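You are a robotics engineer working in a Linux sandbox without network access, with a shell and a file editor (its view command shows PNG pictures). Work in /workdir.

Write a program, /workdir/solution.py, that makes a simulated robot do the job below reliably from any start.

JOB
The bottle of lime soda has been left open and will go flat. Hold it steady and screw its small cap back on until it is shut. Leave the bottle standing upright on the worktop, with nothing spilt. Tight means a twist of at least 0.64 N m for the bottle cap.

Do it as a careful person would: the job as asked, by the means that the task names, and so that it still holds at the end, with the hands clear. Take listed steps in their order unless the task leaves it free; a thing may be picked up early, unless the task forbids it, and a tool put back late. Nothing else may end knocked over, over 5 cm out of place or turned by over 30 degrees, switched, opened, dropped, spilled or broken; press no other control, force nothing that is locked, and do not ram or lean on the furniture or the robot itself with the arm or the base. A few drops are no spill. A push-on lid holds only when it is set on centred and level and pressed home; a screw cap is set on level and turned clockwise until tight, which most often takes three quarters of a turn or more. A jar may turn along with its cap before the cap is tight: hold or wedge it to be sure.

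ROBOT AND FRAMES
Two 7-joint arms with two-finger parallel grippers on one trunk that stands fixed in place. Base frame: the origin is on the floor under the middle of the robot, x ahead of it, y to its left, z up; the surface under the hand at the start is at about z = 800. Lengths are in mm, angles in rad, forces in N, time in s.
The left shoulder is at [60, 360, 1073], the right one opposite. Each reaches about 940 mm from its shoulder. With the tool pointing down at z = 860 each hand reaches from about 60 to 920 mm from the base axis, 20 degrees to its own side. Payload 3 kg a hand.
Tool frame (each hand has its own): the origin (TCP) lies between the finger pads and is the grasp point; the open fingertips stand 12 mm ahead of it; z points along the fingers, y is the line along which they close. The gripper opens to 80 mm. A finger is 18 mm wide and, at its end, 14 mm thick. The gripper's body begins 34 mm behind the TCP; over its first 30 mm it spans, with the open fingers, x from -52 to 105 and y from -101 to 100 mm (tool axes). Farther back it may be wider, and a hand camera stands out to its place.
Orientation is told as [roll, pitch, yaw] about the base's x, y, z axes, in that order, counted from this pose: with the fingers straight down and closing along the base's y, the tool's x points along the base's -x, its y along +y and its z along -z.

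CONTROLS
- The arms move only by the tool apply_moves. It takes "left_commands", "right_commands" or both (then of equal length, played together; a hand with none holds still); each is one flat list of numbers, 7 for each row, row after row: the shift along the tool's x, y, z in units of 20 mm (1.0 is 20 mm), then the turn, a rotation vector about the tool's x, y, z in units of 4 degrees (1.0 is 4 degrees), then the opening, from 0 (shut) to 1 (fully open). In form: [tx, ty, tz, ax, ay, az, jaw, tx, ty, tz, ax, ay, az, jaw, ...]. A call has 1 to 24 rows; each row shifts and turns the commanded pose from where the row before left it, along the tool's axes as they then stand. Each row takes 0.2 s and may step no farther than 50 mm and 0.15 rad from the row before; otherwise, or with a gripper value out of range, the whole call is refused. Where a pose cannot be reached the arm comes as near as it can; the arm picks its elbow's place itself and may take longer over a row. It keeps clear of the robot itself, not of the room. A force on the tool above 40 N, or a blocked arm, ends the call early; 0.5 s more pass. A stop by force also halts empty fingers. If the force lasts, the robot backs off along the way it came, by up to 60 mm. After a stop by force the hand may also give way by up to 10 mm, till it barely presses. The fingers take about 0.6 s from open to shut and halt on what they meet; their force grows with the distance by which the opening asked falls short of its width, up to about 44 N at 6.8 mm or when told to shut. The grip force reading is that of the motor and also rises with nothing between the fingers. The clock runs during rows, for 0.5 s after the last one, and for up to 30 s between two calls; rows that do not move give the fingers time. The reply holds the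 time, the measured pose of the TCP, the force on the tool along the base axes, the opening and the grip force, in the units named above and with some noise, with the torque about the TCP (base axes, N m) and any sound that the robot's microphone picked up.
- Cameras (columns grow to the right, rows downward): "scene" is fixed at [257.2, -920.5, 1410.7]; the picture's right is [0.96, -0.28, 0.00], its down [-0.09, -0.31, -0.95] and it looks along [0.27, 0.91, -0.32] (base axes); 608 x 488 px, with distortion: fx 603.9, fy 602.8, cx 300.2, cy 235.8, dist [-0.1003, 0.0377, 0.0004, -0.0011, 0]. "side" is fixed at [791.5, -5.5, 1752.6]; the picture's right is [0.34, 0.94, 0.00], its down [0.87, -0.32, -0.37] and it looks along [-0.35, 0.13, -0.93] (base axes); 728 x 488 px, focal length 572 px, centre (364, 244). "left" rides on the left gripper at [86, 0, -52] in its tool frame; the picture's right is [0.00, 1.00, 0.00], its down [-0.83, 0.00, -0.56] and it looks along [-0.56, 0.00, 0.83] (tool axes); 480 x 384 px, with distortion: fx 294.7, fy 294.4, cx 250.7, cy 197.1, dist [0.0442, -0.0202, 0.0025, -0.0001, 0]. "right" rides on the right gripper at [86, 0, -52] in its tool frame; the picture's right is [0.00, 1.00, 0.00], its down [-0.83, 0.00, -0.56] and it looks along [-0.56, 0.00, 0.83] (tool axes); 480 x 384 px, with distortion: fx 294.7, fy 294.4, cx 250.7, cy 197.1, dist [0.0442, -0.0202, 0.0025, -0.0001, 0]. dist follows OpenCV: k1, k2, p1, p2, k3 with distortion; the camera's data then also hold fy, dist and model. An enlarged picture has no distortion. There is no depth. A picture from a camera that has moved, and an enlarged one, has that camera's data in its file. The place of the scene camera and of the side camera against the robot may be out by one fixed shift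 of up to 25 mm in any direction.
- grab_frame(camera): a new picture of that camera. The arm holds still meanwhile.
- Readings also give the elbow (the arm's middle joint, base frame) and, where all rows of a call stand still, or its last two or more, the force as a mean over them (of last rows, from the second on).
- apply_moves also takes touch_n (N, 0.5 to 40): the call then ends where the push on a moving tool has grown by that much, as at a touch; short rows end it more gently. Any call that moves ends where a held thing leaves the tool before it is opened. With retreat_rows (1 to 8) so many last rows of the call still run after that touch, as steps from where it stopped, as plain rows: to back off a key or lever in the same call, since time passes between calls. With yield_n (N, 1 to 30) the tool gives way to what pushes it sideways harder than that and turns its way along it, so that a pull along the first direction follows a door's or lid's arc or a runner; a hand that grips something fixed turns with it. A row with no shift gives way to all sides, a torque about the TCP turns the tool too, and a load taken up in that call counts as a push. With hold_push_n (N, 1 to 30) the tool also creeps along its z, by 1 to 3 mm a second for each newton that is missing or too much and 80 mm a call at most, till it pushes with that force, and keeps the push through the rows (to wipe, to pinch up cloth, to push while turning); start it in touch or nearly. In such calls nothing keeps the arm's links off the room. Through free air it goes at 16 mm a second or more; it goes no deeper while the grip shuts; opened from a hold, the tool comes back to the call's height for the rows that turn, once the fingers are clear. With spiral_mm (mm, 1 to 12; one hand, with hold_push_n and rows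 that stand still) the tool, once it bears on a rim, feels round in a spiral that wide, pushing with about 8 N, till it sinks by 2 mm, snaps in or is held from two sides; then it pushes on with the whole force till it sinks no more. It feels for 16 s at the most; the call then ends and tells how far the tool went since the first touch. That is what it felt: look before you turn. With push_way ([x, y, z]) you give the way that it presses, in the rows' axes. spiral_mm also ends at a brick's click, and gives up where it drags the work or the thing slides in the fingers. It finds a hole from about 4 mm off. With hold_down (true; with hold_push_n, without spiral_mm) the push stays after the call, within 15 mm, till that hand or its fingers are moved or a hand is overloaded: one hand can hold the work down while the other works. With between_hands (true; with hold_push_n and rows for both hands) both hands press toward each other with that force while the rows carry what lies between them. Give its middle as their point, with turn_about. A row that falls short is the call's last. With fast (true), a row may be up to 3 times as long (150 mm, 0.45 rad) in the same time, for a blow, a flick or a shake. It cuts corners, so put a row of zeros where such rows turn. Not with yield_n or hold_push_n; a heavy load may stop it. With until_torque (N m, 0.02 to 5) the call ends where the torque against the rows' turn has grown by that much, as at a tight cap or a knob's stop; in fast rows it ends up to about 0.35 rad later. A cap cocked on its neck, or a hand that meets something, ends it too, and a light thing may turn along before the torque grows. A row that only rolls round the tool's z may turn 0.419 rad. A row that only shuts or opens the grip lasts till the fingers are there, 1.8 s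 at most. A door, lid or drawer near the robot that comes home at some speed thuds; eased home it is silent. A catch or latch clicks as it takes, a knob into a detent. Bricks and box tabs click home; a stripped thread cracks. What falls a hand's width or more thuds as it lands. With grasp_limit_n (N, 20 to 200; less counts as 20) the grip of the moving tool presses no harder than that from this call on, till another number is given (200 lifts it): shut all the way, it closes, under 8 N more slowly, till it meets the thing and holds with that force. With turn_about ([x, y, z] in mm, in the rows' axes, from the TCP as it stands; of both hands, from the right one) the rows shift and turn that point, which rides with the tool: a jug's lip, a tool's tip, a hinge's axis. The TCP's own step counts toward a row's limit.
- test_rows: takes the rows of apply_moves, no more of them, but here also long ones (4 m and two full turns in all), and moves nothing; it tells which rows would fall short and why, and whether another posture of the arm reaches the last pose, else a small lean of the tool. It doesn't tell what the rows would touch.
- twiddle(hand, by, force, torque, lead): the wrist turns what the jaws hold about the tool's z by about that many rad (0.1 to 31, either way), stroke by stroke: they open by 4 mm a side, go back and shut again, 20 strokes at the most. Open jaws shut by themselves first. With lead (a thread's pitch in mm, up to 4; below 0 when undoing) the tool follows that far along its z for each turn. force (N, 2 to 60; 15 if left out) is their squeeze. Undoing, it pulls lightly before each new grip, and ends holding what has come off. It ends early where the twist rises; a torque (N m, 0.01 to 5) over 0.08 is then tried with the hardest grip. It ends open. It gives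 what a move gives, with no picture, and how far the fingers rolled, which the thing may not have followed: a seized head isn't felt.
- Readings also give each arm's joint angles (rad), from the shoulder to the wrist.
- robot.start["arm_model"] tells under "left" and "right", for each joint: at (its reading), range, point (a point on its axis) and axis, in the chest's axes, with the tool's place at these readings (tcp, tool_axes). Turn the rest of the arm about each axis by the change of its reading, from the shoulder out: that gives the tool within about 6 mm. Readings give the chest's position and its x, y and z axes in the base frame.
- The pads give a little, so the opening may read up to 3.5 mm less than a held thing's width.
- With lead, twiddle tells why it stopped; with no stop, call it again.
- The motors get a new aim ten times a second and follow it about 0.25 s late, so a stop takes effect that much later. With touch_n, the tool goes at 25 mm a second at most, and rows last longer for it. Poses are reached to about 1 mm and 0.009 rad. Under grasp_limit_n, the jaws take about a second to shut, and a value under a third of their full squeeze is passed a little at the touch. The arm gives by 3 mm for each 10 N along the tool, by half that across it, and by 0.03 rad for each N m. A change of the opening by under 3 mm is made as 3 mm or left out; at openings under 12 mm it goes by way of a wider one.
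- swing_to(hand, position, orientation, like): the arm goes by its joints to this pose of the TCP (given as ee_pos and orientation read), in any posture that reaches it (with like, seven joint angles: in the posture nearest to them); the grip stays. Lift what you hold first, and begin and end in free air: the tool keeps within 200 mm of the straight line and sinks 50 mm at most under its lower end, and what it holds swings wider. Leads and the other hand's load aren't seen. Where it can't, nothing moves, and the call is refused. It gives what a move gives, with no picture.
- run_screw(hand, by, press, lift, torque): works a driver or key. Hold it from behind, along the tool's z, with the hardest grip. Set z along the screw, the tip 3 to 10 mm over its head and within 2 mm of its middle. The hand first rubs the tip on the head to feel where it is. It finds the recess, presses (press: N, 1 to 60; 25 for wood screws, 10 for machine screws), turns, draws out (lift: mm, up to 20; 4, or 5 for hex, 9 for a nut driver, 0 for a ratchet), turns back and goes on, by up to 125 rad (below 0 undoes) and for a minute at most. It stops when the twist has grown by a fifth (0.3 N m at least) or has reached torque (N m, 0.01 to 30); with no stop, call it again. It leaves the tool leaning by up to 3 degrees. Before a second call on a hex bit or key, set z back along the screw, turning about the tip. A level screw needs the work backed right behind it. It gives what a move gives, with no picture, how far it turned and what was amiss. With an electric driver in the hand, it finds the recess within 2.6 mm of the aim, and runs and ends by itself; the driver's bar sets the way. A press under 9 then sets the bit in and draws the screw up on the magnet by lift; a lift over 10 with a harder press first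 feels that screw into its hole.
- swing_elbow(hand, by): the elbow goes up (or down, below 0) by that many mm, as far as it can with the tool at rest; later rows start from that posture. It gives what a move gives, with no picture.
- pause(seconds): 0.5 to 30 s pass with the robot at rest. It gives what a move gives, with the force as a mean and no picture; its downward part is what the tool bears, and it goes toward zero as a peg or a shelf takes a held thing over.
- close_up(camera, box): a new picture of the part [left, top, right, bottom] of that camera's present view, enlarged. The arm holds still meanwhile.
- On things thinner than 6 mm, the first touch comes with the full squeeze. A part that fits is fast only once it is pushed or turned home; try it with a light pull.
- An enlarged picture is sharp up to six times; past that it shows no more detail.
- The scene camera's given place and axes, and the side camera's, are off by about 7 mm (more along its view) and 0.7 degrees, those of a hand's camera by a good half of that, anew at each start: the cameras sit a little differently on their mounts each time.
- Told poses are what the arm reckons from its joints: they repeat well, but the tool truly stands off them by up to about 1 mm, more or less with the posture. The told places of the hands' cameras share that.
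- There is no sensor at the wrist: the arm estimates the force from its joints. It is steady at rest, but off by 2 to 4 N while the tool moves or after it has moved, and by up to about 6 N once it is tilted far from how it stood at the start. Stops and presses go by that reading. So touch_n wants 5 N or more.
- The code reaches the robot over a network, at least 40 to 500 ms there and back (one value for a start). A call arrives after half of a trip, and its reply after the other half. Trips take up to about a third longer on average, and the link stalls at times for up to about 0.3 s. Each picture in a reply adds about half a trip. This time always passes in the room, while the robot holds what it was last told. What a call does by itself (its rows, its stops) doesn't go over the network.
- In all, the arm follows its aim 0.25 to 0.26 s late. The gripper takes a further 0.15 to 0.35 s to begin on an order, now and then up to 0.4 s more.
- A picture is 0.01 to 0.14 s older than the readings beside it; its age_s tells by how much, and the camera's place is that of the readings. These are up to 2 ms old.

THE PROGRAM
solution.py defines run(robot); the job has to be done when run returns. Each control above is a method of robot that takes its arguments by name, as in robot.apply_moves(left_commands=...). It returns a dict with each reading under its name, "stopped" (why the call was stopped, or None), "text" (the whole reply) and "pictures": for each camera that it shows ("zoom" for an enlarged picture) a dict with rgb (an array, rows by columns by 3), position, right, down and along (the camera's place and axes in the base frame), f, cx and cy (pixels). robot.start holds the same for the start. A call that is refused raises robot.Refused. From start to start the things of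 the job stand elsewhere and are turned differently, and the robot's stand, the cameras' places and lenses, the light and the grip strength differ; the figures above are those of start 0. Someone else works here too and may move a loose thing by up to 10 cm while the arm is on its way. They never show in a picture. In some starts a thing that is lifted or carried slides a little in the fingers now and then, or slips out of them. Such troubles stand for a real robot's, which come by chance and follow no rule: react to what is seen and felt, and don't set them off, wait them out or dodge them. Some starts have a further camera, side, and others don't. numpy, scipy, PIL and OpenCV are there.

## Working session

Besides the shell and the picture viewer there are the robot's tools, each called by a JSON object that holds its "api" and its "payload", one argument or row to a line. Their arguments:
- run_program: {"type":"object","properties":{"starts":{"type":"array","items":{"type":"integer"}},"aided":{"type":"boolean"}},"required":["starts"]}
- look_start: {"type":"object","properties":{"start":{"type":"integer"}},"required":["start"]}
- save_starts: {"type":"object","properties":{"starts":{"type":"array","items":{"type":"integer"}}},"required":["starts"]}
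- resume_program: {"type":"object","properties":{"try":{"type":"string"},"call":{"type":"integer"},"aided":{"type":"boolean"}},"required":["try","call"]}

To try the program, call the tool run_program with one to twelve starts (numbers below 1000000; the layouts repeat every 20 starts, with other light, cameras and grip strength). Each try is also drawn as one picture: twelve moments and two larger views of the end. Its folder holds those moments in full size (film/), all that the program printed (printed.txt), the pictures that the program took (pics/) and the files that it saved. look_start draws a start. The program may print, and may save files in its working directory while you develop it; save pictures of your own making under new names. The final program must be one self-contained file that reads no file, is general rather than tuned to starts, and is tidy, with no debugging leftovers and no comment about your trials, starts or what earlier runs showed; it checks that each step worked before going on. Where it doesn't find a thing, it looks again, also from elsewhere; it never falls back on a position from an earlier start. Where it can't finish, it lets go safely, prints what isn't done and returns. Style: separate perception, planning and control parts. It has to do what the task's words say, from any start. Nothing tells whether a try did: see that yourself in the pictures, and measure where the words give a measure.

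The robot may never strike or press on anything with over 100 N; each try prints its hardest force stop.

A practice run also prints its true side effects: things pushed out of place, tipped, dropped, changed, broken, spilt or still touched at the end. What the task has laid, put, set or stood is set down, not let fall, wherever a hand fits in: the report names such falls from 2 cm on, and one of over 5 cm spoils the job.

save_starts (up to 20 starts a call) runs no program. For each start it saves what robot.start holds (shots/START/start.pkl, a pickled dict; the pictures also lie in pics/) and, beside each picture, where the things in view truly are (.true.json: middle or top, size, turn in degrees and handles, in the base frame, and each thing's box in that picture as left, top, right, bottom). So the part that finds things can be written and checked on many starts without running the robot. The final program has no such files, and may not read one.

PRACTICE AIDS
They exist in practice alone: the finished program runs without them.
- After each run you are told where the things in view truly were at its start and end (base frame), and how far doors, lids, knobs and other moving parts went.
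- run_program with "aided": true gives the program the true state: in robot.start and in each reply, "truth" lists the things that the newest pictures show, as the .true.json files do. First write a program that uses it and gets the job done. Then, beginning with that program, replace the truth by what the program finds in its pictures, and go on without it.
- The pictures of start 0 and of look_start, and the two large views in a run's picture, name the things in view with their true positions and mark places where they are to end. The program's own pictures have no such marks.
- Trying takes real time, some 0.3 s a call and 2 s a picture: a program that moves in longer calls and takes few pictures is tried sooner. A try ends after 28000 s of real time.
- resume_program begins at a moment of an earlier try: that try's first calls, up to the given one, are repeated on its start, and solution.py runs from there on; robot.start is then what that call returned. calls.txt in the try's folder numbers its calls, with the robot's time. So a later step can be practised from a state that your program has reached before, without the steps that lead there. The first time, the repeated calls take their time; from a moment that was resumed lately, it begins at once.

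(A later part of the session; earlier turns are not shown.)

{"api": "run_program", "payload": {
  "starts": [31012,31113,31214,31315,31416,31517,31618,31719,31820,31921,32022,32123]
}}

```text
start 31012: the program ran to its end; ended at 285 s after 218 calls; force stops 0; side effects: none; picture: runs/064_start31012/film.png
truly, at the start (base frame, mm): bottle of lime soda middle [761.0, 122.0, 907.0], turned -121.0 degrees; bottle cap middle [730.0, -30.0, 808.0], turned 0.0 degrees
truly, at the end (base frame, mm): bottle of lime soda middle [630.0, 120.0, 907.0], turned -140.0 degrees; bottle cap middle [630.0, 120.0, 1010.0], turned 132.0 degrees
truly, parts that move: kitchen scale tare button slides from 0 (shut) to 2 (open) mm: -0 at the start, -0 to -0 on the way, -0 at the end; kettle switch turns from 0 (shut) to 14 (open) degrees: 0 at the start, 0 to 0 on the way, 0 at the end; electric kettle lid turns from 0 (shut) to 82 (open) degrees: -0 at the start, -0 to -0 on the way, -0 at the end; top drawer slides from 0 (shut) to 360 (open) mm: 0 at the start, 0 to 0 on the way, 0 at the end; middle drawer slides from 0 (shut) to 360 (open) mm: 0 at the start, 0 to 0 on the way, 0 at the end
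The cap is down its thread and bore a twist of 0.84 N m.
Done: the cap is tight and the bottle stands upright.

start 31113: the program ran to its end; ended at 669 s after 479 calls; force stops 0; side effects: none; picture: runs/064_start31113/film.png
truly, at the start (base frame, mm): bottle of lime soda middle [722.0, 54.0, 907.0], turned -151.0 degrees
truly, at the end (base frame, mm): bottle of lime soda middle [648.0, 20.0, 907.0], turned -167.0 degrees; bottle cap middle [648.0, 20.0, 1010.0], turned -56.0 degrees
truly, parts that move: kitchen scale tare button slides from 0 (shut) to 2 (open) mm: -0 at the start, -0 to -0 on the way, -0 at the end; kettle switch turns from 0 (shut) to 14 (open) degrees: 0 at the start, 0 to 0 on the way, 0 at the end; top drawer slides from 0 (shut) to 360 (open) mm: 0 at the start, 0 to 0 on the way, 0 at the end; electric kettle lid turns from 0 (shut) to 82 (open) degrees: -0 at the start, -0 to -0 on the way, -0 at the end; middle drawer slides from 0 (shut) to 360 (open) mm: 0 at the start, 0 to 0 on the way, 0 at the end; right crockery cupboard door turns from 0 (shut) to 100 (open) degrees: 0 at the start, 0 to 0 on the way, 0 at the end
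Setback: the right hand was stopped in row 10 (right hand): the held thing left the tool; the commanded pose is now the measured one.
The cap is down its thread and bore a twist of 0.82 N m.
Done: the cap is tight and the bottle stands upright.

start 31214: the program ran to its end; ended at 353 s after 245 calls; force stops 0; side effects: none; picture: runs/064_start31214/film.png
truly, at the start (base frame, mm): bottle of lime soda middle [658.0, 300.0, 907.0], turned 51.0 degrees
truly, at the end (base frame, mm): bottle of lime soda middle [629.0, 121.0, 907.0], turned 41.0 degrees; bottle cap middle [629.0, 121.0, 1010.0], turned 130.0 degrees
truly, parts that move: kitchen scale tare button slides from 0 (shut) to 2 (open) mm: -0 at the start, -0 to -0 on the way, -0 at the end; kettle switch turns from 0 (shut) to 14 (open) degrees: 0 at the start, 0 to 0 on the way, 0 at the end; top drawer slides from 0 (shut) to 360 (open) mm: 0 at the start, 0 to 0 on the way, 0 at the end; middle drawer slides from 0 (shut) to 360 (open) mm: 0 at the start, 0 to 0 on the way, 0 at the end
The cap is down its thread and bore a twist of 0.81 N m.
Done: the cap is tight and the bottle stands upright.

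start 31315: the program ran to its end; ended at 223 s after 174 calls; force stops 0; side effects: none; picture: runs/064_start31315/film.png
truly, at the start (base frame, mm): bottle of lime soda middle [550.0, 110.0, 907.0], turned -171.0 degrees; bottle cap middle [680.0, -80.0, 808.0], turned 0.0 degrees
truly, at the end (base frame, mm): bottle of lime soda middle [549.0, 111.0, 907.0], turned 177.0 degrees; bottle cap middle [549.0, 111.0, 1010.0], turned 121.0 degrees
truly, parts that move: kitchen scale tare button slides from 0 (shut) to 2 (open) mm: -0 at the start, -0 to -0 on the way, -0 at the end; kettle switch turns from 0 (shut) to 14 (open) degrees: 0 at the start, 0 to 0 on the way, 0 at the end; electric kettle lid turns from 0 (shut) to 82 (open) degrees: -0 at the start, -0 to -0 on the way, -0 at the end; top drawer slides from 0 (shut) to 360 (open) mm: 0 at the start, 0 to 0 on the way, 0 at the end; middle drawer slides from 0 (shut) to 360 (open) mm: 0 at the start, 0 to 0 on the way, 0 at the end
The cap is down its thread and bore a twist of 0.79 N m.
Done: the cap is tight and the bottle stands upright.

start 31416: the program ran to its end; ended at 272 s after 226 calls; force stops 0; side effects: none; picture: runs/064_start31416/film.png
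truly, at the start (base frame, mm): bottle of lime soda middle [795.0, 25.0, 907.0], turned 142.0 degrees
truly, at the end (base frame, mm): bottle of lime soda middle [669.0, 81.0, 907.0], turned 139.0 degrees; bottle cap middle [669.0, 81.0, 1010.0], turned 174.0 degrees; glass mug middle [816.0, 216.0, 847.0], turned 118.0 degrees
truly, parts that move: kitchen scale tare button slides from 0 (shut) to 2 (open) mm: -0 at the start, -0 to -0 on the way, -0 at the end; kettle switch turns from 0 (shut) to 14 (open) degrees: 0 at the start, 0 to 0 on the way, 0 at the end; electric kettle lid turns from 0 (shut) to 82 (open) degrees: -0 at the start, -0 to -0 on the way, -0 at the end; dial turns from 0 (shut) to 355 (open) degrees: 0 at the start, 0 to 0 on the way, 0 at the end; top drawer slides from 0 (shut) to 360 (open) mm: 0 at the start, 0 to 0 on the way, 0 at the end; middle drawer slides from 0 (shut) to 360 (open) mm: 0 at the start, 0 to 0 on the way, 0 at the end
The cap is down its thread and bore a twist of 0.82 N m.
Done: the cap is tight and the bottle stands upright.

start 31517: the program ran to its end; ended at 308 s after 252 calls; force stops 0; side effects: none; picture: runs/064_start31517/film.png
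truly, at the start (base frame, mm): bottle of lime soda middle [752.0, -170.0, 907.0], turned -102.0 degrees; bottle cap middle [730.0, -80.0, 808.0], turned 0.0 degrees
truly, at the end (base frame, mm): bottle of lime soda middle [628.0, 60.0, 907.0], turned -74.0 degrees; bottle cap middle [628.0, 60.0, 1010.0], turned 131.0 degrees
truly, parts that move: top drawer slides from 0 (shut) to 360 (open) mm: 0 at the start, 0 to 0 on the way, 0 at the end; kettle switch turns from 0 (shut) to 14 (open) degrees: 0 at the start, 0 to 0 on the way, 0 at the end; electric kettle lid turns from 0 (shut) to 82 (open) degrees: -0 at the start, -0 to -0 on the way, -0 at the end; kitchen scale tare button slides from 0 (shut) to 2 (open) mm: -0 at the start, -0 to -0 on the way, -0 at the end; middle drawer slides from 0 (shut) to 360 (open) mm: 0 at the start, 0 to 0 on the way, 0 at the end
The cap is down its thread and bore a twist of 0.79 N m.
Done: the cap is tight and the bottle stands upright.

start 31618: the program ran to its end; ended at 328 s after 251 calls; force stops 0; side effects: none; picture: runs/064_start31618/film.png
truly, at the start (base frame, mm): bottle of lime soda middle [773.0, -219.0, 907.0], turned -159.0 degrees
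truly, at the end (base frame, mm): bottle of lime soda middle [646.0, 20.0, 907.0], turned -136.0 degrees; bottle cap middle [646.0, 20.0, 1010.0], turned 146.0 degrees
truly, parts that move: top drawer slides from 0 (shut) to 360 (open) mm: 0 at the start, 0 to 0 on the way, 0 at the end; kettle switch turns from 0 (shut) to 14 (open) degrees: 0 at the start, 0 to 0 on the way, 0 at the end; electric kettle lid turns from 0 (shut) to 82 (open) degrees: -0 at the start, -0 to -0 on the way, -0 at the end; kitchen scale tare button slides from 0 (shut) to 2 (open) mm: -0 at the start, -0 to -0 on the way, -0 at the end; middle drawer slides from 0 (shut) to 360 (open) mm: 0 at the start, 0 to 0 on the way, 0 at the end
The cap is down its thread and bore a twist of 0.83 N m.
Done: the cap is tight and the bottle stands upright.

start 31719: the program ran to its end; ended at 195 s after 163 calls; force stops 0; side effects: none; picture: runs/064_start31719/film.png
truly, at the start (base frame, mm): bottle of lime soda middle [596.0, 120.0, 907.0], turned -65.0 degrees
truly, at the end (base frame, mm): bottle of lime soda middle [595.0, 120.0, 907.0], turned -79.0 degrees; bottle cap middle [595.0, 120.0, 1010.0], turned 117.0 degrees
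truly, parts that move: kitchen scale tare button slides from 0 (shut) to 2 (open) mm: -0 at the start, -0 to -0 on the way, -0 at the end; kettle switch turns from 0 (shut) to 14 (open) degrees: 0 at the start, 0 to 0 on the way, 0 at the end; electric kettle lid turns from 0 (shut) to 82 (open) degrees: -0 at the start, -0 to -0 on the way, -0 at the end; top drawer slides from 0 (shut) to 360 (open) mm: 0 at the start, 0 to 0 on the way, 0 at the end; middle drawer slides from 0 (shut) to 360 (open) mm: 0 at the start, 0 to 0 on the way, 0 at the end
The cap is down its thread and bore a twist of 0.80 N m.
Done: the cap is tight and the bottle stands upright.

start 31820: the program ran to its end; ended at 225 s after 189 calls; force stops 0; side effects: none; picture: runs/064_start31820/film.png
truly, at the start (base frame, mm): bottle of lime soda middle [578.0, 144.0, 907.0], turned -95.0 degrees
truly, at the end (base frame, mm): bottle of lime soda middle [578.0, 144.0, 907.0], turned -98.0 degrees; bottle cap middle [578.0, 144.0, 1010.0], turned 125.0 degrees
truly, parts that move: kitchen scale tare button slides from 0 (shut) to 2 (open) mm: -0 at the start, -0 to -0 on the way, -0 at the end; kettle switch turns from 0 (shut) to 14 (open) degrees: 0 at the start, 0 to 0 on the way, 0 at the end; top drawer slides from 0 (shut) to 360 (open) mm: 0 at the start, 0 to 0 on the way, 0 at the end; middle drawer slides from 0 (shut) to 360 (open) mm: 0 at the start, 0 to 0 on the way, 0 at the end
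The cap is down its thread and bore a twist of 0.80 N m.
Done: the cap is tight and the bottle stands upright.

start 31921: the program ran to its end; ended at 273 s after 219 calls; force stops 0; side effects: none; picture: runs/064_start31921/film.png
truly, at the start (base frame, mm): bottle of lime soda middle [695.0, 121.0, 907.0], turned 148.0 degrees
truly, at the end (base frame, mm): bottle of lime soda middle [647.0, 102.0, 907.0], turned 139.0 degrees; bottle cap middle [647.0, 102.0, 1010.0], turned 114.0 degrees; glass mug middle [816.0, 216.0, 847.0], turned 118.0 degrees
truly, parts that move: kitchen scale tare button slides from 0 (shut) to 2 (open) mm: -0 at the start, -0 to -0 on the way, -0 at the end; kettle switch turns from 0 (shut) to 14 (open) degrees: 0 at the start, 0 to 0 on the way, 0 at the end; electric kettle lid turns from 0 (shut) to 82 (open) degrees: -0 at the start, -0 to -0 on the way, -0 at the end; top drawer slides from 0 (shut) to 360 (open) mm: 0 at the start, 0 to 0 on the way, 0 at the end; middle drawer slides from 0 (shut) to 360 (open) mm: 0 at the start, 0 to 0 on the way, 0 at the end
The cap is down its thread and bore a twist of 0.82 N m.
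Done: the cap is tight and the bottle stands upright.

start 32022: the program ran to its end; ended at 198 s after 174 calls; force stops 0; side effects: none; picture: runs/064_start32022/film.png
truly, at the start (base frame, mm): bottle of lime soda middle [670.0, 70.0, 907.0], turned 48.0 degrees; glass mug middle [816.0, 166.0, 847.0], turned 118.0 degrees
truly, at the end (base frame, mm): bottle of lime soda middle [670.0, 70.0, 907.0], turned 47.0 degrees; bottle cap middle [670.0, 70.0, 1010.0], turned 117.0 degrees; glass mug middle [816.0, 166.0, 847.0], turned 118.0 degrees
truly, parts that move: kitchen scale tare button slides from 0 (shut) to 2 (open) mm: -0 at the start, -0 to -0 on the way, -0 at the end; kettle switch turns from 0 (shut) to 14 (open) degrees: 0 at the start, 0 to 0 on the way, 0 at the end; electric kettle lid turns from 0 (shut) to 82 (open) degrees: -0 at the start, -0 to -0 on the way, -0 at the end; top drawer slides from 0 (shut) to 360 (open) mm: 0 at the start, 0 to 0 on the way, 0 at the end; middle drawer slides from 0 (shut) to 360 (open) mm: 0 at the start, 0 to 0 on the way, 0 at the end
The cap is down its thread and bore a twist of 0.84 N m.
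Done: the cap is tight and the bottle stands upright.

start 32123: the program ran to its end; ended at 320 s after 238 calls; force stops 0; side effects: none; picture: runs/064_start32123/film.png
truly, at the start (base frame, mm): bottle of lime soda middle [611.0, -67.0, 907.0], turned -18.0 degrees
truly, at the end (base frame, mm): bottle of lime soda middle [628.0, 61.0, 907.0], turned -14.0 degrees; bottle cap middle [628.0, 61.0, 1010.0], turned 143.0 degrees
truly, parts that move: top drawer slides from 0 (shut) to 360 (open) mm: 0 at the start, 0 to 0 on the way, 0 at the end; kettle switch turns from 0 (shut) to 14 (open) degrees: 0 at the start, 0 to 0 on the way, 0 at the end; kitchen scale tare button slides from 0 (shut) to 2 (open) mm: -0 at the start, -0 to -0 on the way, -0 at the end; electric kettle lid turns from 0 (shut) to 82 (open) degrees: -0 at the start, -0 to -0 on the way, -0 at the end; middle drawer slides from 0 (shut) to 360 (open) mm: 0 at the start, 0 to 0 on the way, 0 at the end
The cap is down its thread and bore a twist of 0.80 N m.
Done: the cap is tight and the bottle stands upright.
```

View /workdir/runs/064_start31113/film.png

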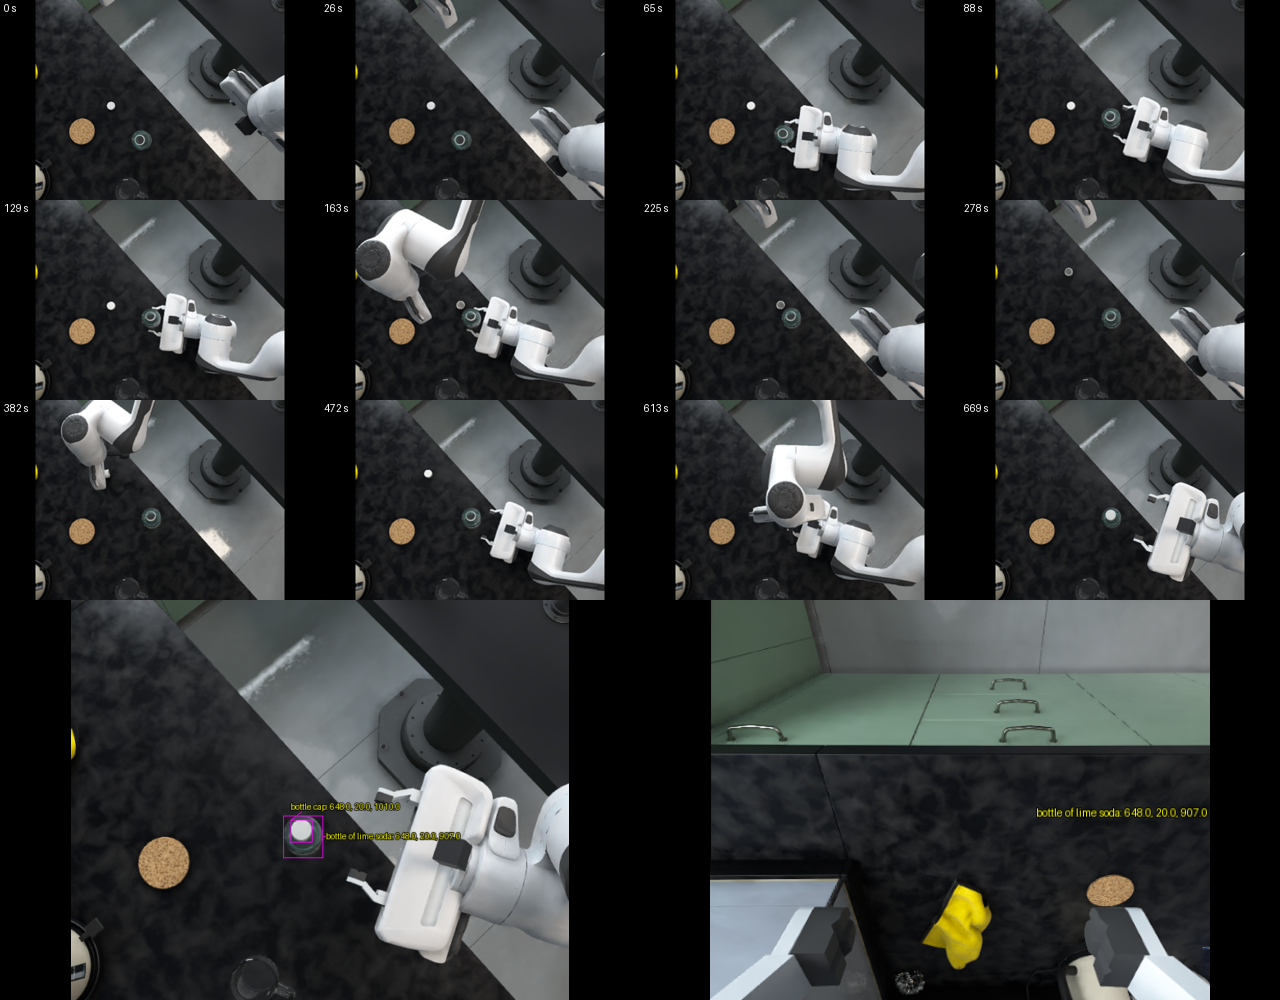

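View /workdir/runs/064_start31517/film.png

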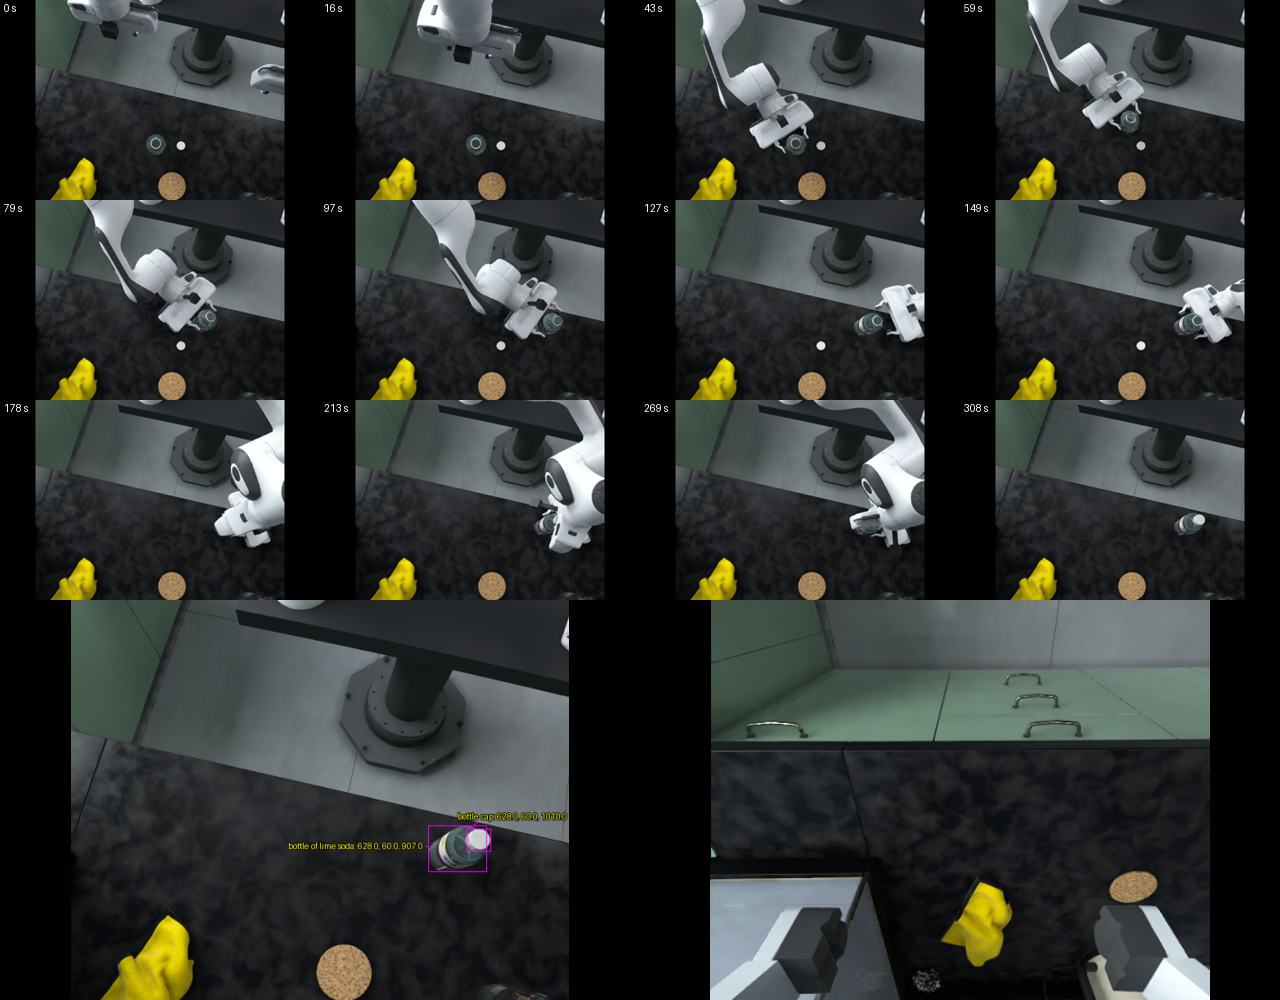

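{"api": "run_program", "payload": {
  "starts": [43004,43105,43206,43307,43408,43509,43610,43711,543212,654313,765417,876519]
}}

```text
start 43004: the program ran to its end; ended at 209 s after 173 calls; force stops 0; side effects: none; picture: runs/065_start43004/film.png
truly, at the start (base frame, mm): bottle of lime soda middle [628.0, 44.0, 907.0], turned 44.0 degrees
truly, at the end (base frame, mm): bottle of lime soda middle [628.0, 43.0, 907.0], turned 45.0 degrees; bottle cap middle [628.0, 43.0, 1010.0], turned 144.0 degrees
truly, parts that move: kitchen scale tare button slides from 0 (shut) to 2 (open) mm: -0 at the start, -0 to -0 on the way, -0 at the end; top drawer slides from 0 (shut) to 360 (open) mm: 0 at the start, 0 to 0 on the way, 0 at the end; kettle switch turns from 0 (shut) to 14 (open) degrees: 0 at the start, 0 to 0 on the way, 0 at the end; electric kettle lid turns from 0 (shut) to 82 (open) degrees: -0 at the start, -0 to -0 on the way, -0 at the end; middle drawer slides from 0 (shut) to 360 (open) mm: 0 at the start, 0 to 0 on the way, 0 at the end
The cap is down its thread and bore a twist of 0.81 N m.
Done: the cap is tight and the bottle stands upright.

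start 43105: the program ran to its end; ended at 232 s after 175 calls; force stops 0; side effects: none; picture: runs/065_start43105/film.png
truly, at the start (base frame, mm): bottle of lime soda middle [582.0, 60.0, 907.0], turned 5.0 degrees; glass mug middle [866.0, 216.0, 847.0], turned 118.0 degrees
truly, at the end (base frame, mm): bottle of lime soda middle [581.0, 61.0, 907.0], turned 2.0 degrees; bottle cap middle [581.0, 61.0, 1010.0], turned 115.0 degrees
truly, parts that move: kitchen scale tare button slides from 0 (shut) to 2 (open) mm: -0 at the start, -0 to -0 on the way, -0 at the end; kettle switch turns from 0 (shut) to 14 (open) degrees: 0 at the start, 0 to 0 on the way, 0 at the end; electric kettle lid turns from 0 (shut) to 82 (open) degrees: -0 at the start, -0 to -0 on the way, -0 at the end; top drawer slides from 0 (shut) to 360 (open) mm: 0 at the start, 0 to 0 on the way, 0 at the end; middle drawer slides from 0 (shut) to 360 (open) mm: 0 at the start, 0 to 0 on the way, 0 at the end
The cap is down its thread and bore a twist of 0.79 N m.
Done: the cap is tight and the bottle stands upright.

start 43206: the program ran to its end; ended at 292 s after 247 calls; force stops 0; side effects: none; picture: runs/065_start43206/film.png
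truly, at the start (base frame, mm): bottle of lime soda middle [917.0, 135.0, 907.0], turned 179.0 degrees; glass mug middle [866.0, 266.0, 847.0], turned 118.0 degrees
truly, at the end (base frame, mm): bottle of lime soda middle [630.0, 122.0, 907.0], turned 131.0 degrees; bottle cap middle [630.0, 122.0, 1010.0], turned 134.0 degrees
truly, parts that move: kitchen scale tare button slides from 0 (shut) to 2 (open) mm: -0 at the start, -0 to -0 on the way, -0 at the end; kettle switch turns from 0 (shut) to 14 (open) degrees: 0 at the start, 0 to 0 on the way, 0 at the end; electric kettle lid turns from 0 (shut) to 82 (open) degrees: -0 at the start, -0 to -0 on the way, -0 at the end; dial turns from 0 (shut) to 355 (open) degrees: 0 at the start, 0 to 0 on the way, 0 at the end; top drawer slides from 0 (shut) to 360 (open) mm: 0 at the start, 0 to 0 on the way, 0 at the end; middle drawer slides from 0 (shut) to 360 (open) mm: 0 at the start, 0 to 0 on the way, 0 at the end
The cap is down its thread and bore a twist of 0.82 N m.
Done: the cap is tight and the bottle stands upright.

start 43307: the program ran to its end; ended at 259 s after 210 calls; force stops 0; side effects: none; picture: runs/065_start43307/film.png
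truly, at the start (base frame, mm): bottle of lime soda middle [639.0, 160.0, 907.0], turned -74.0 degrees; bottle cap middle [730.0, -130.0, 808.0], turned 0.0 degrees
truly, at the end (base frame, mm): bottle of lime soda middle [630.0, 102.0, 907.0], turned -80.0 degrees; bottle cap middle [630.0, 102.0, 1010.0], turned 124.0 degrees
truly, parts that move: kitchen scale tare button slides from 0 (shut) to 2 (open) mm: -0 at the start, -0 to -0 on the way, -0 at the end; kettle switch turns from 0 (shut) to 14 (open) degrees: 0 at the start, 0 to 0 on the way, 0 at the end; electric kettle lid turns from 0 (shut) to 82 (open) degrees: -0 at the start, -0 to -0 on the way, -0 at the end; top drawer slides from 0 (shut) to 360 (open) mm: 0 at the start, 0 to 0 on the way, 0 at the end; middle drawer slides from 0 (shut) to 360 (open) mm: 0 at the start, 0 to 0 on the way, 0 at the end
The cap is down its thread and bore a twist of 0.81 N m.
Done: the cap is tight and the bottle stands upright.

start 43408: the program ran to its end; ended at 232 s after 189 calls; force stops 0; side effects: none; picture: runs/065_start43408/film.png
truly, at the start (base frame, mm): bottle of lime soda middle [601.0, 177.0, 907.0], turned 29.0 degrees; bottle cap middle [730.0, -80.0, 808.0], turned 0.0 degrees; coaster middle [880.0, -80.0, 803.0], turned 10.0 degrees; glass mug middle [866.0, 216.0, 847.0], turned 118.0 degrees
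truly, at the end (base frame, mm): bottle of lime soda middle [601.0, 176.0, 907.0], turned 15.0 degrees; bottle cap middle [601.0, 176.0, 1010.0], turned 119.0 degrees
truly, parts that move: kitchen scale tare button slides from 0 (shut) to 2 (open) mm: -0 at the start, -0 to -0 on the way, -0 at the end; kettle switch turns from 0 (shut) to 14 (open) degrees: 0 at the start, 0 to 0 on the way, 0 at the end; top drawer slides from 0 (shut) to 360 (open) mm: 0 at the start, 0 to 0 on the way, 0 at the end; middle drawer slides from 0 (shut) to 360 (open) mm: 0 at the start, 0 to 0 on the way, 0 at the end
The cap is down its thread and bore a twist of 0.82 N m.
Done: the cap is tight and the bottle stands upright.

start 43509: the program ran to its end; ended at 282 s after 204 calls; force stops 0; side effects: none; picture: runs/065_start43509/film.png
truly, at the start (base frame, mm): bottle of lime soda middle [577.0, 159.0, 907.0], turned -161.0 degrees; bottle cap middle [730.0, -80.0, 808.0], turned 0.0 degrees
truly, at the end (base frame, mm): bottle of lime soda middle [576.0, 160.0, 907.0], turned -157.0 degrees; bottle cap middle [576.0, 160.0, 1010.0], turned 123.0 degrees
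truly, parts that move: kitchen scale tare button slides from 0 (shut) to 2 (open) mm: -0 at the start, -0 to -0 on the way, -0 at the end; kettle switch turns from 0 (shut) to 14 (open) degrees: 0 at the start, 0 to 0 on the way, 0 at the end; top drawer slides from 0 (shut) to 360 (open) mm: 0 at the start, 0 to 0 on the way, 0 at the end; middle drawer slides from 0 (shut) to 360 (open) mm: 0 at the start, 0 to 0 on the way, 0 at the end
The cap is down its thread and bore a twist of 0.81 N m.
Done: the cap is tight and the bottle stands upright.

start 43610: the program ran to its end; ended at 265 s after 214 calls; force stops 0; side effects: none; picture: runs/065_start43610/film.png
truly, at the start (base frame, mm): bottle of lime soda middle [642.0, 165.0, 907.0], turned -12.0 degrees; bottle cap middle [680.0, -80.0, 808.0], turned 0.0 degrees
truly, at the end (base frame, mm): bottle of lime soda middle [589.0, 162.0, 907.0], turned -17.0 degrees; bottle cap middle [589.0, 162.0, 1010.0], turned 122.0 degrees
truly, parts that move: kitchen scale tare button slides from 0 (shut) to 2 (open) mm: -0 at the start, -0 to -0 on the way, -0 at the end; kettle switch turns from 0 (shut) to 14 (open) degrees: 0 at the start, 0 to 0 on the way, 0 at the end; electric kettle lid turns from 0 (shut) to 82 (open) degrees: -0 at the start, -0 to -0 on the way, -0 at the end; top drawer slides from 0 (shut) to 360 (open) mm: 0 at the start, 0 to 0 on the way, 0 at the end; middle drawer slides from 0 (shut) to 360 (open) mm: 0 at the start, 0 to 0 on the way, 0 at the end
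The cap is down its thread and bore a twist of 0.79 N m.
Done: the cap is tight and the bottle stands upright.

start 43711: the program ran to its end; ended at 286 s after 207 calls; force stops 0; side effects: none; picture: runs/065_start43711/film.png
truly, at the start (base frame, mm): bottle of lime soda middle [655.0, 157.0, 907.0], turned 71.0 degrees; bottle cap middle [730.0, -80.0, 808.0], turned 0.0 degrees
truly, at the end (base frame, mm): bottle of lime soda middle [629.0, 121.0, 907.0], turned 71.0 degrees; bottle cap middle [629.0, 121.0, 1010.0], turned 120.0 degrees
truly, parts that move: kitchen scale tare button slides from 0 (shut) to 2 (open) mm: -0 at the start, -0 to -0 on the way, -0 at the end; kettle switch turns from 0 (shut) to 14 (open) degrees: 0 at the start, 0 to 0 on the way, 0 at the end; electric kettle lid turns from 0 (shut) to 82 (open) degrees: -0 at the start, -0 to -0 on the way, -0 at the end; top drawer slides from 0 (shut) to 360 (open) mm: 0 at the start, 0 to 0 on the way, 0 at the end; middle drawer slides from 0 (shut) to 360 (open) mm: 0 at the start, 0 to 0 on the way, 0 at the end
The cap is down its thread and bore a twist of 0.88 N m.
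Done: the cap is tight and the bottle stands upright.

start 543212: the program ran to its end; ended at 260 s after 217 calls; force stops 0; side effects: none; picture: runs/065_start543212/film.png
truly, at the start (base frame, mm): bottle of lime soda middle [761.0, 122.0, 907.0], turned -121.0 degrees; bottle cap middle [730.0, -30.0, 808.0], turned 0.0 degrees
truly, at the end (base frame, mm): bottle of lime soda middle [630.0, 122.0, 907.0], turned -139.0 degrees; bottle cap middle [630.0, 122.0, 1010.0], turned 129.0 degrees
truly, parts that move: kitchen scale tare button slides from 0 (shut) to 2 (open) mm: -0 at the start, -0 to -0 on the way, -0 at the end; kettle switch turns from 0 (shut) to 14 (open) degrees: 0 at the start, 0 to 0 on the way, 0 at the end; electric kettle lid turns from 0 (shut) to 82 (open) degrees: -0 at the start, -0 to -0 on the way, -0 at the end; top drawer slides from 0 (shut) to 360 (open) mm: 0 at the start, 0 to 0 on the way, 0 at the end; middle drawer slides from 0 (shut) to 360 (open) mm: 0 at the start, 0 to 0 on the way, 0 at the end
The cap is down its thread and bore a twist of 0.80 N m.
Done: the cap is tight and the bottle stands upright.

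start 654313: the program ran to its end; ended at 257 s after 220 calls; force stops 0; side effects: none; picture: runs/065_start654313/film.png
truly, at the start (base frame, mm): bottle of lime soda middle [722.0, 54.0, 907.0], turned -151.0 degrees; glass mug middle [866.0, 166.0, 847.0], turned 118.0 degrees
truly, at the end (base frame, mm): bottle of lime soda middle [648.0, 18.0, 907.0], turned -168.0 degrees; bottle cap middle [648.0, 18.0, 1010.0], turned 143.0 degrees
truly, parts that move: kitchen scale tare button slides from 0 (shut) to 2 (open) mm: -0 at the start, -0 to -0 on the way, -0 at the end; kettle switch turns from 0 (shut) to 14 (open) degrees: 0 at the start, 0 to 0 on the way, 0 at the end; top drawer slides from 0 (shut) to 360 (open) mm: 0 at the start, 0 to 0 on the way, 0 at the end; electric kettle lid turns from 0 (shut) to 82 (open) degrees: -0 at the start, -0 to -0 on the way, -0 at the end; middle drawer slides from 0 (shut) to 360 (open) mm: 0 at the start, 0 to 0 on the way, 0 at the end
The cap is down its thread and bore a twist of 0.83 N m.
Done: the cap is tight and the bottle stands upright.

start 765417: the program ran to its end; ended at 327 s after 273 calls; force stops 0; side effects: none; picture: runs/065_start765417/film.png
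truly, at the start (base frame, mm): bottle of lime soda middle [752.0, -170.0, 907.0], turned -102.0 degrees
truly, at the end (base frame, mm): bottle of lime soda middle [629.0, 61.0, 907.0], turned -76.0 degrees; bottle cap middle [629.0, 61.0, 1010.0], turned 144.0 degrees
truly, parts that move: top drawer slides from 0 (shut) to 360 (open) mm: 0 at the start, 0 to 0 on the way, 0 at the end; kettle switch turns from 0 (shut) to 14 (open) degrees: 0 at the start, 0 to 0 on the way, 0 at the end; electric kettle lid turns from 0 (shut) to 82 (open) degrees: -0 at the start, -0 to -0 on the way, -0 at the end; kitchen scale tare button slides from 0 (shut) to 2 (open) mm: -0 at the start, -0 to -0 on the way, -0 at the end; middle drawer slides from 0 (shut) to 360 (open) mm: 0 at the start, 0 to 0 on the way, 0 at the end
The cap is down its thread and bore a twist of 0.81 N m.
Done: the cap is tight and the bottle stands upright.

start 876519: the program ran to its end; ended at 284 s after 192 calls; force stops 0; side effects: none; picture: runs/065_start876519/film.png
truly, at the start (base frame, mm): bottle of lime soda middle [596.0, 120.0, 907.0], turned -65.0 degrees; bottle cap middle [730.0, -30.0, 808.0], turned 0.0 degrees
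truly, at the end (base frame, mm): bottle of lime soda middle [596.0, 121.0, 907.0], turned -52.0 degrees; bottle cap middle [596.0, 121.0, 1010.0], turned 114.0 degrees
truly, parts that move: kitchen scale tare button slides from 0 (shut) to 2 (open) mm: -0 at the start, -0 to -0 on the way, -0 at the end; kettle switch turns from 0 (shut) to 14 (open) degrees: 0 at the start, 0 to 0 on the way, 0 at the end; electric kettle lid turns from 0 (shut) to 82 (open) degrees: -0 at the start, -0 to -0 on the way, -0 at the end; top drawer slides from 0 (shut) to 360 (open) mm: 0 at the start, 0 to 0 on the way, 0 at the end; middle drawer slides from 0 (shut) to 360 (open) mm: 0 at the start, 0 to 0 on the way, 0 at the end
The cap is down its thread and bore a twist of 0.81 N m.
Done: the cap is tight and the bottle stands upright.
```

```bash
cd /workdir; cmp solution.py dev/solution_v063.py && cmp solution.py runs/065_start876519/solution.py && echo "final file is the one that was tried"; grep -c -E "dbg|pickle|truth" solution.py; grep -H -v -E "^(Done|The cap is down)" runs/064_*/printed.txt runs/065_*/printed.txt | cut -c1-170; grep -h "bore" runs/064_*/printed.txt runs/065_*/printed.txt | grep -o "0\.[0-9]*" | sort | sed -n '1p;$p'; grep -l "^Done" runs/064_*/printed.txt runs/065_*/printed.txt | wc -l
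```

```text
final file is the one that was tried
0
runs/064_start31113/printed.txt:Setback: the right hand was stopped in row 10 (right hand): the held thing left the tool; the commanded pose is now the measured one.
0.79
0.88
24
```

View /workdir/runs/065_start43206/film.png

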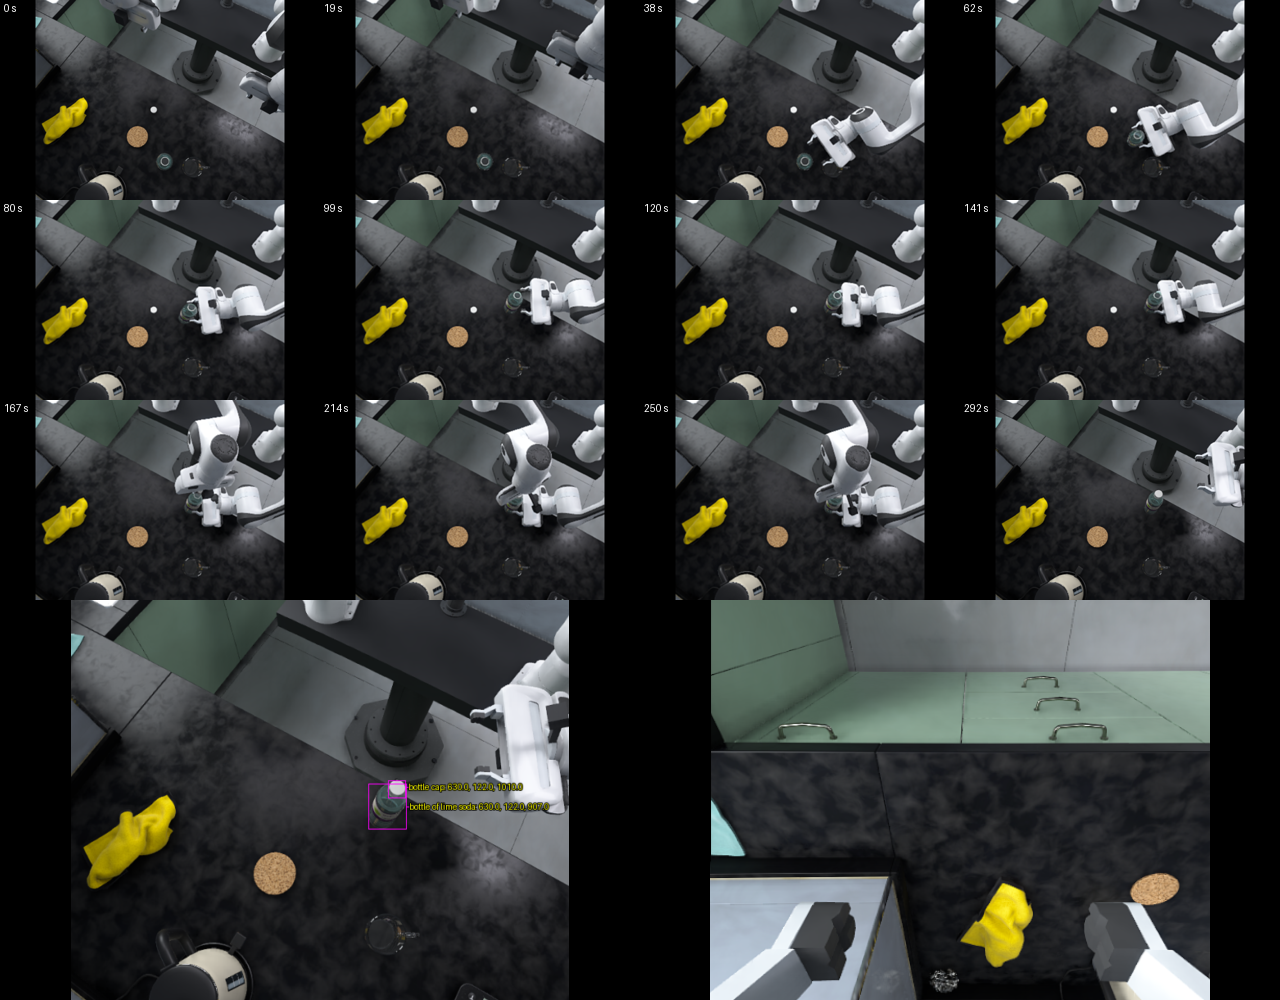

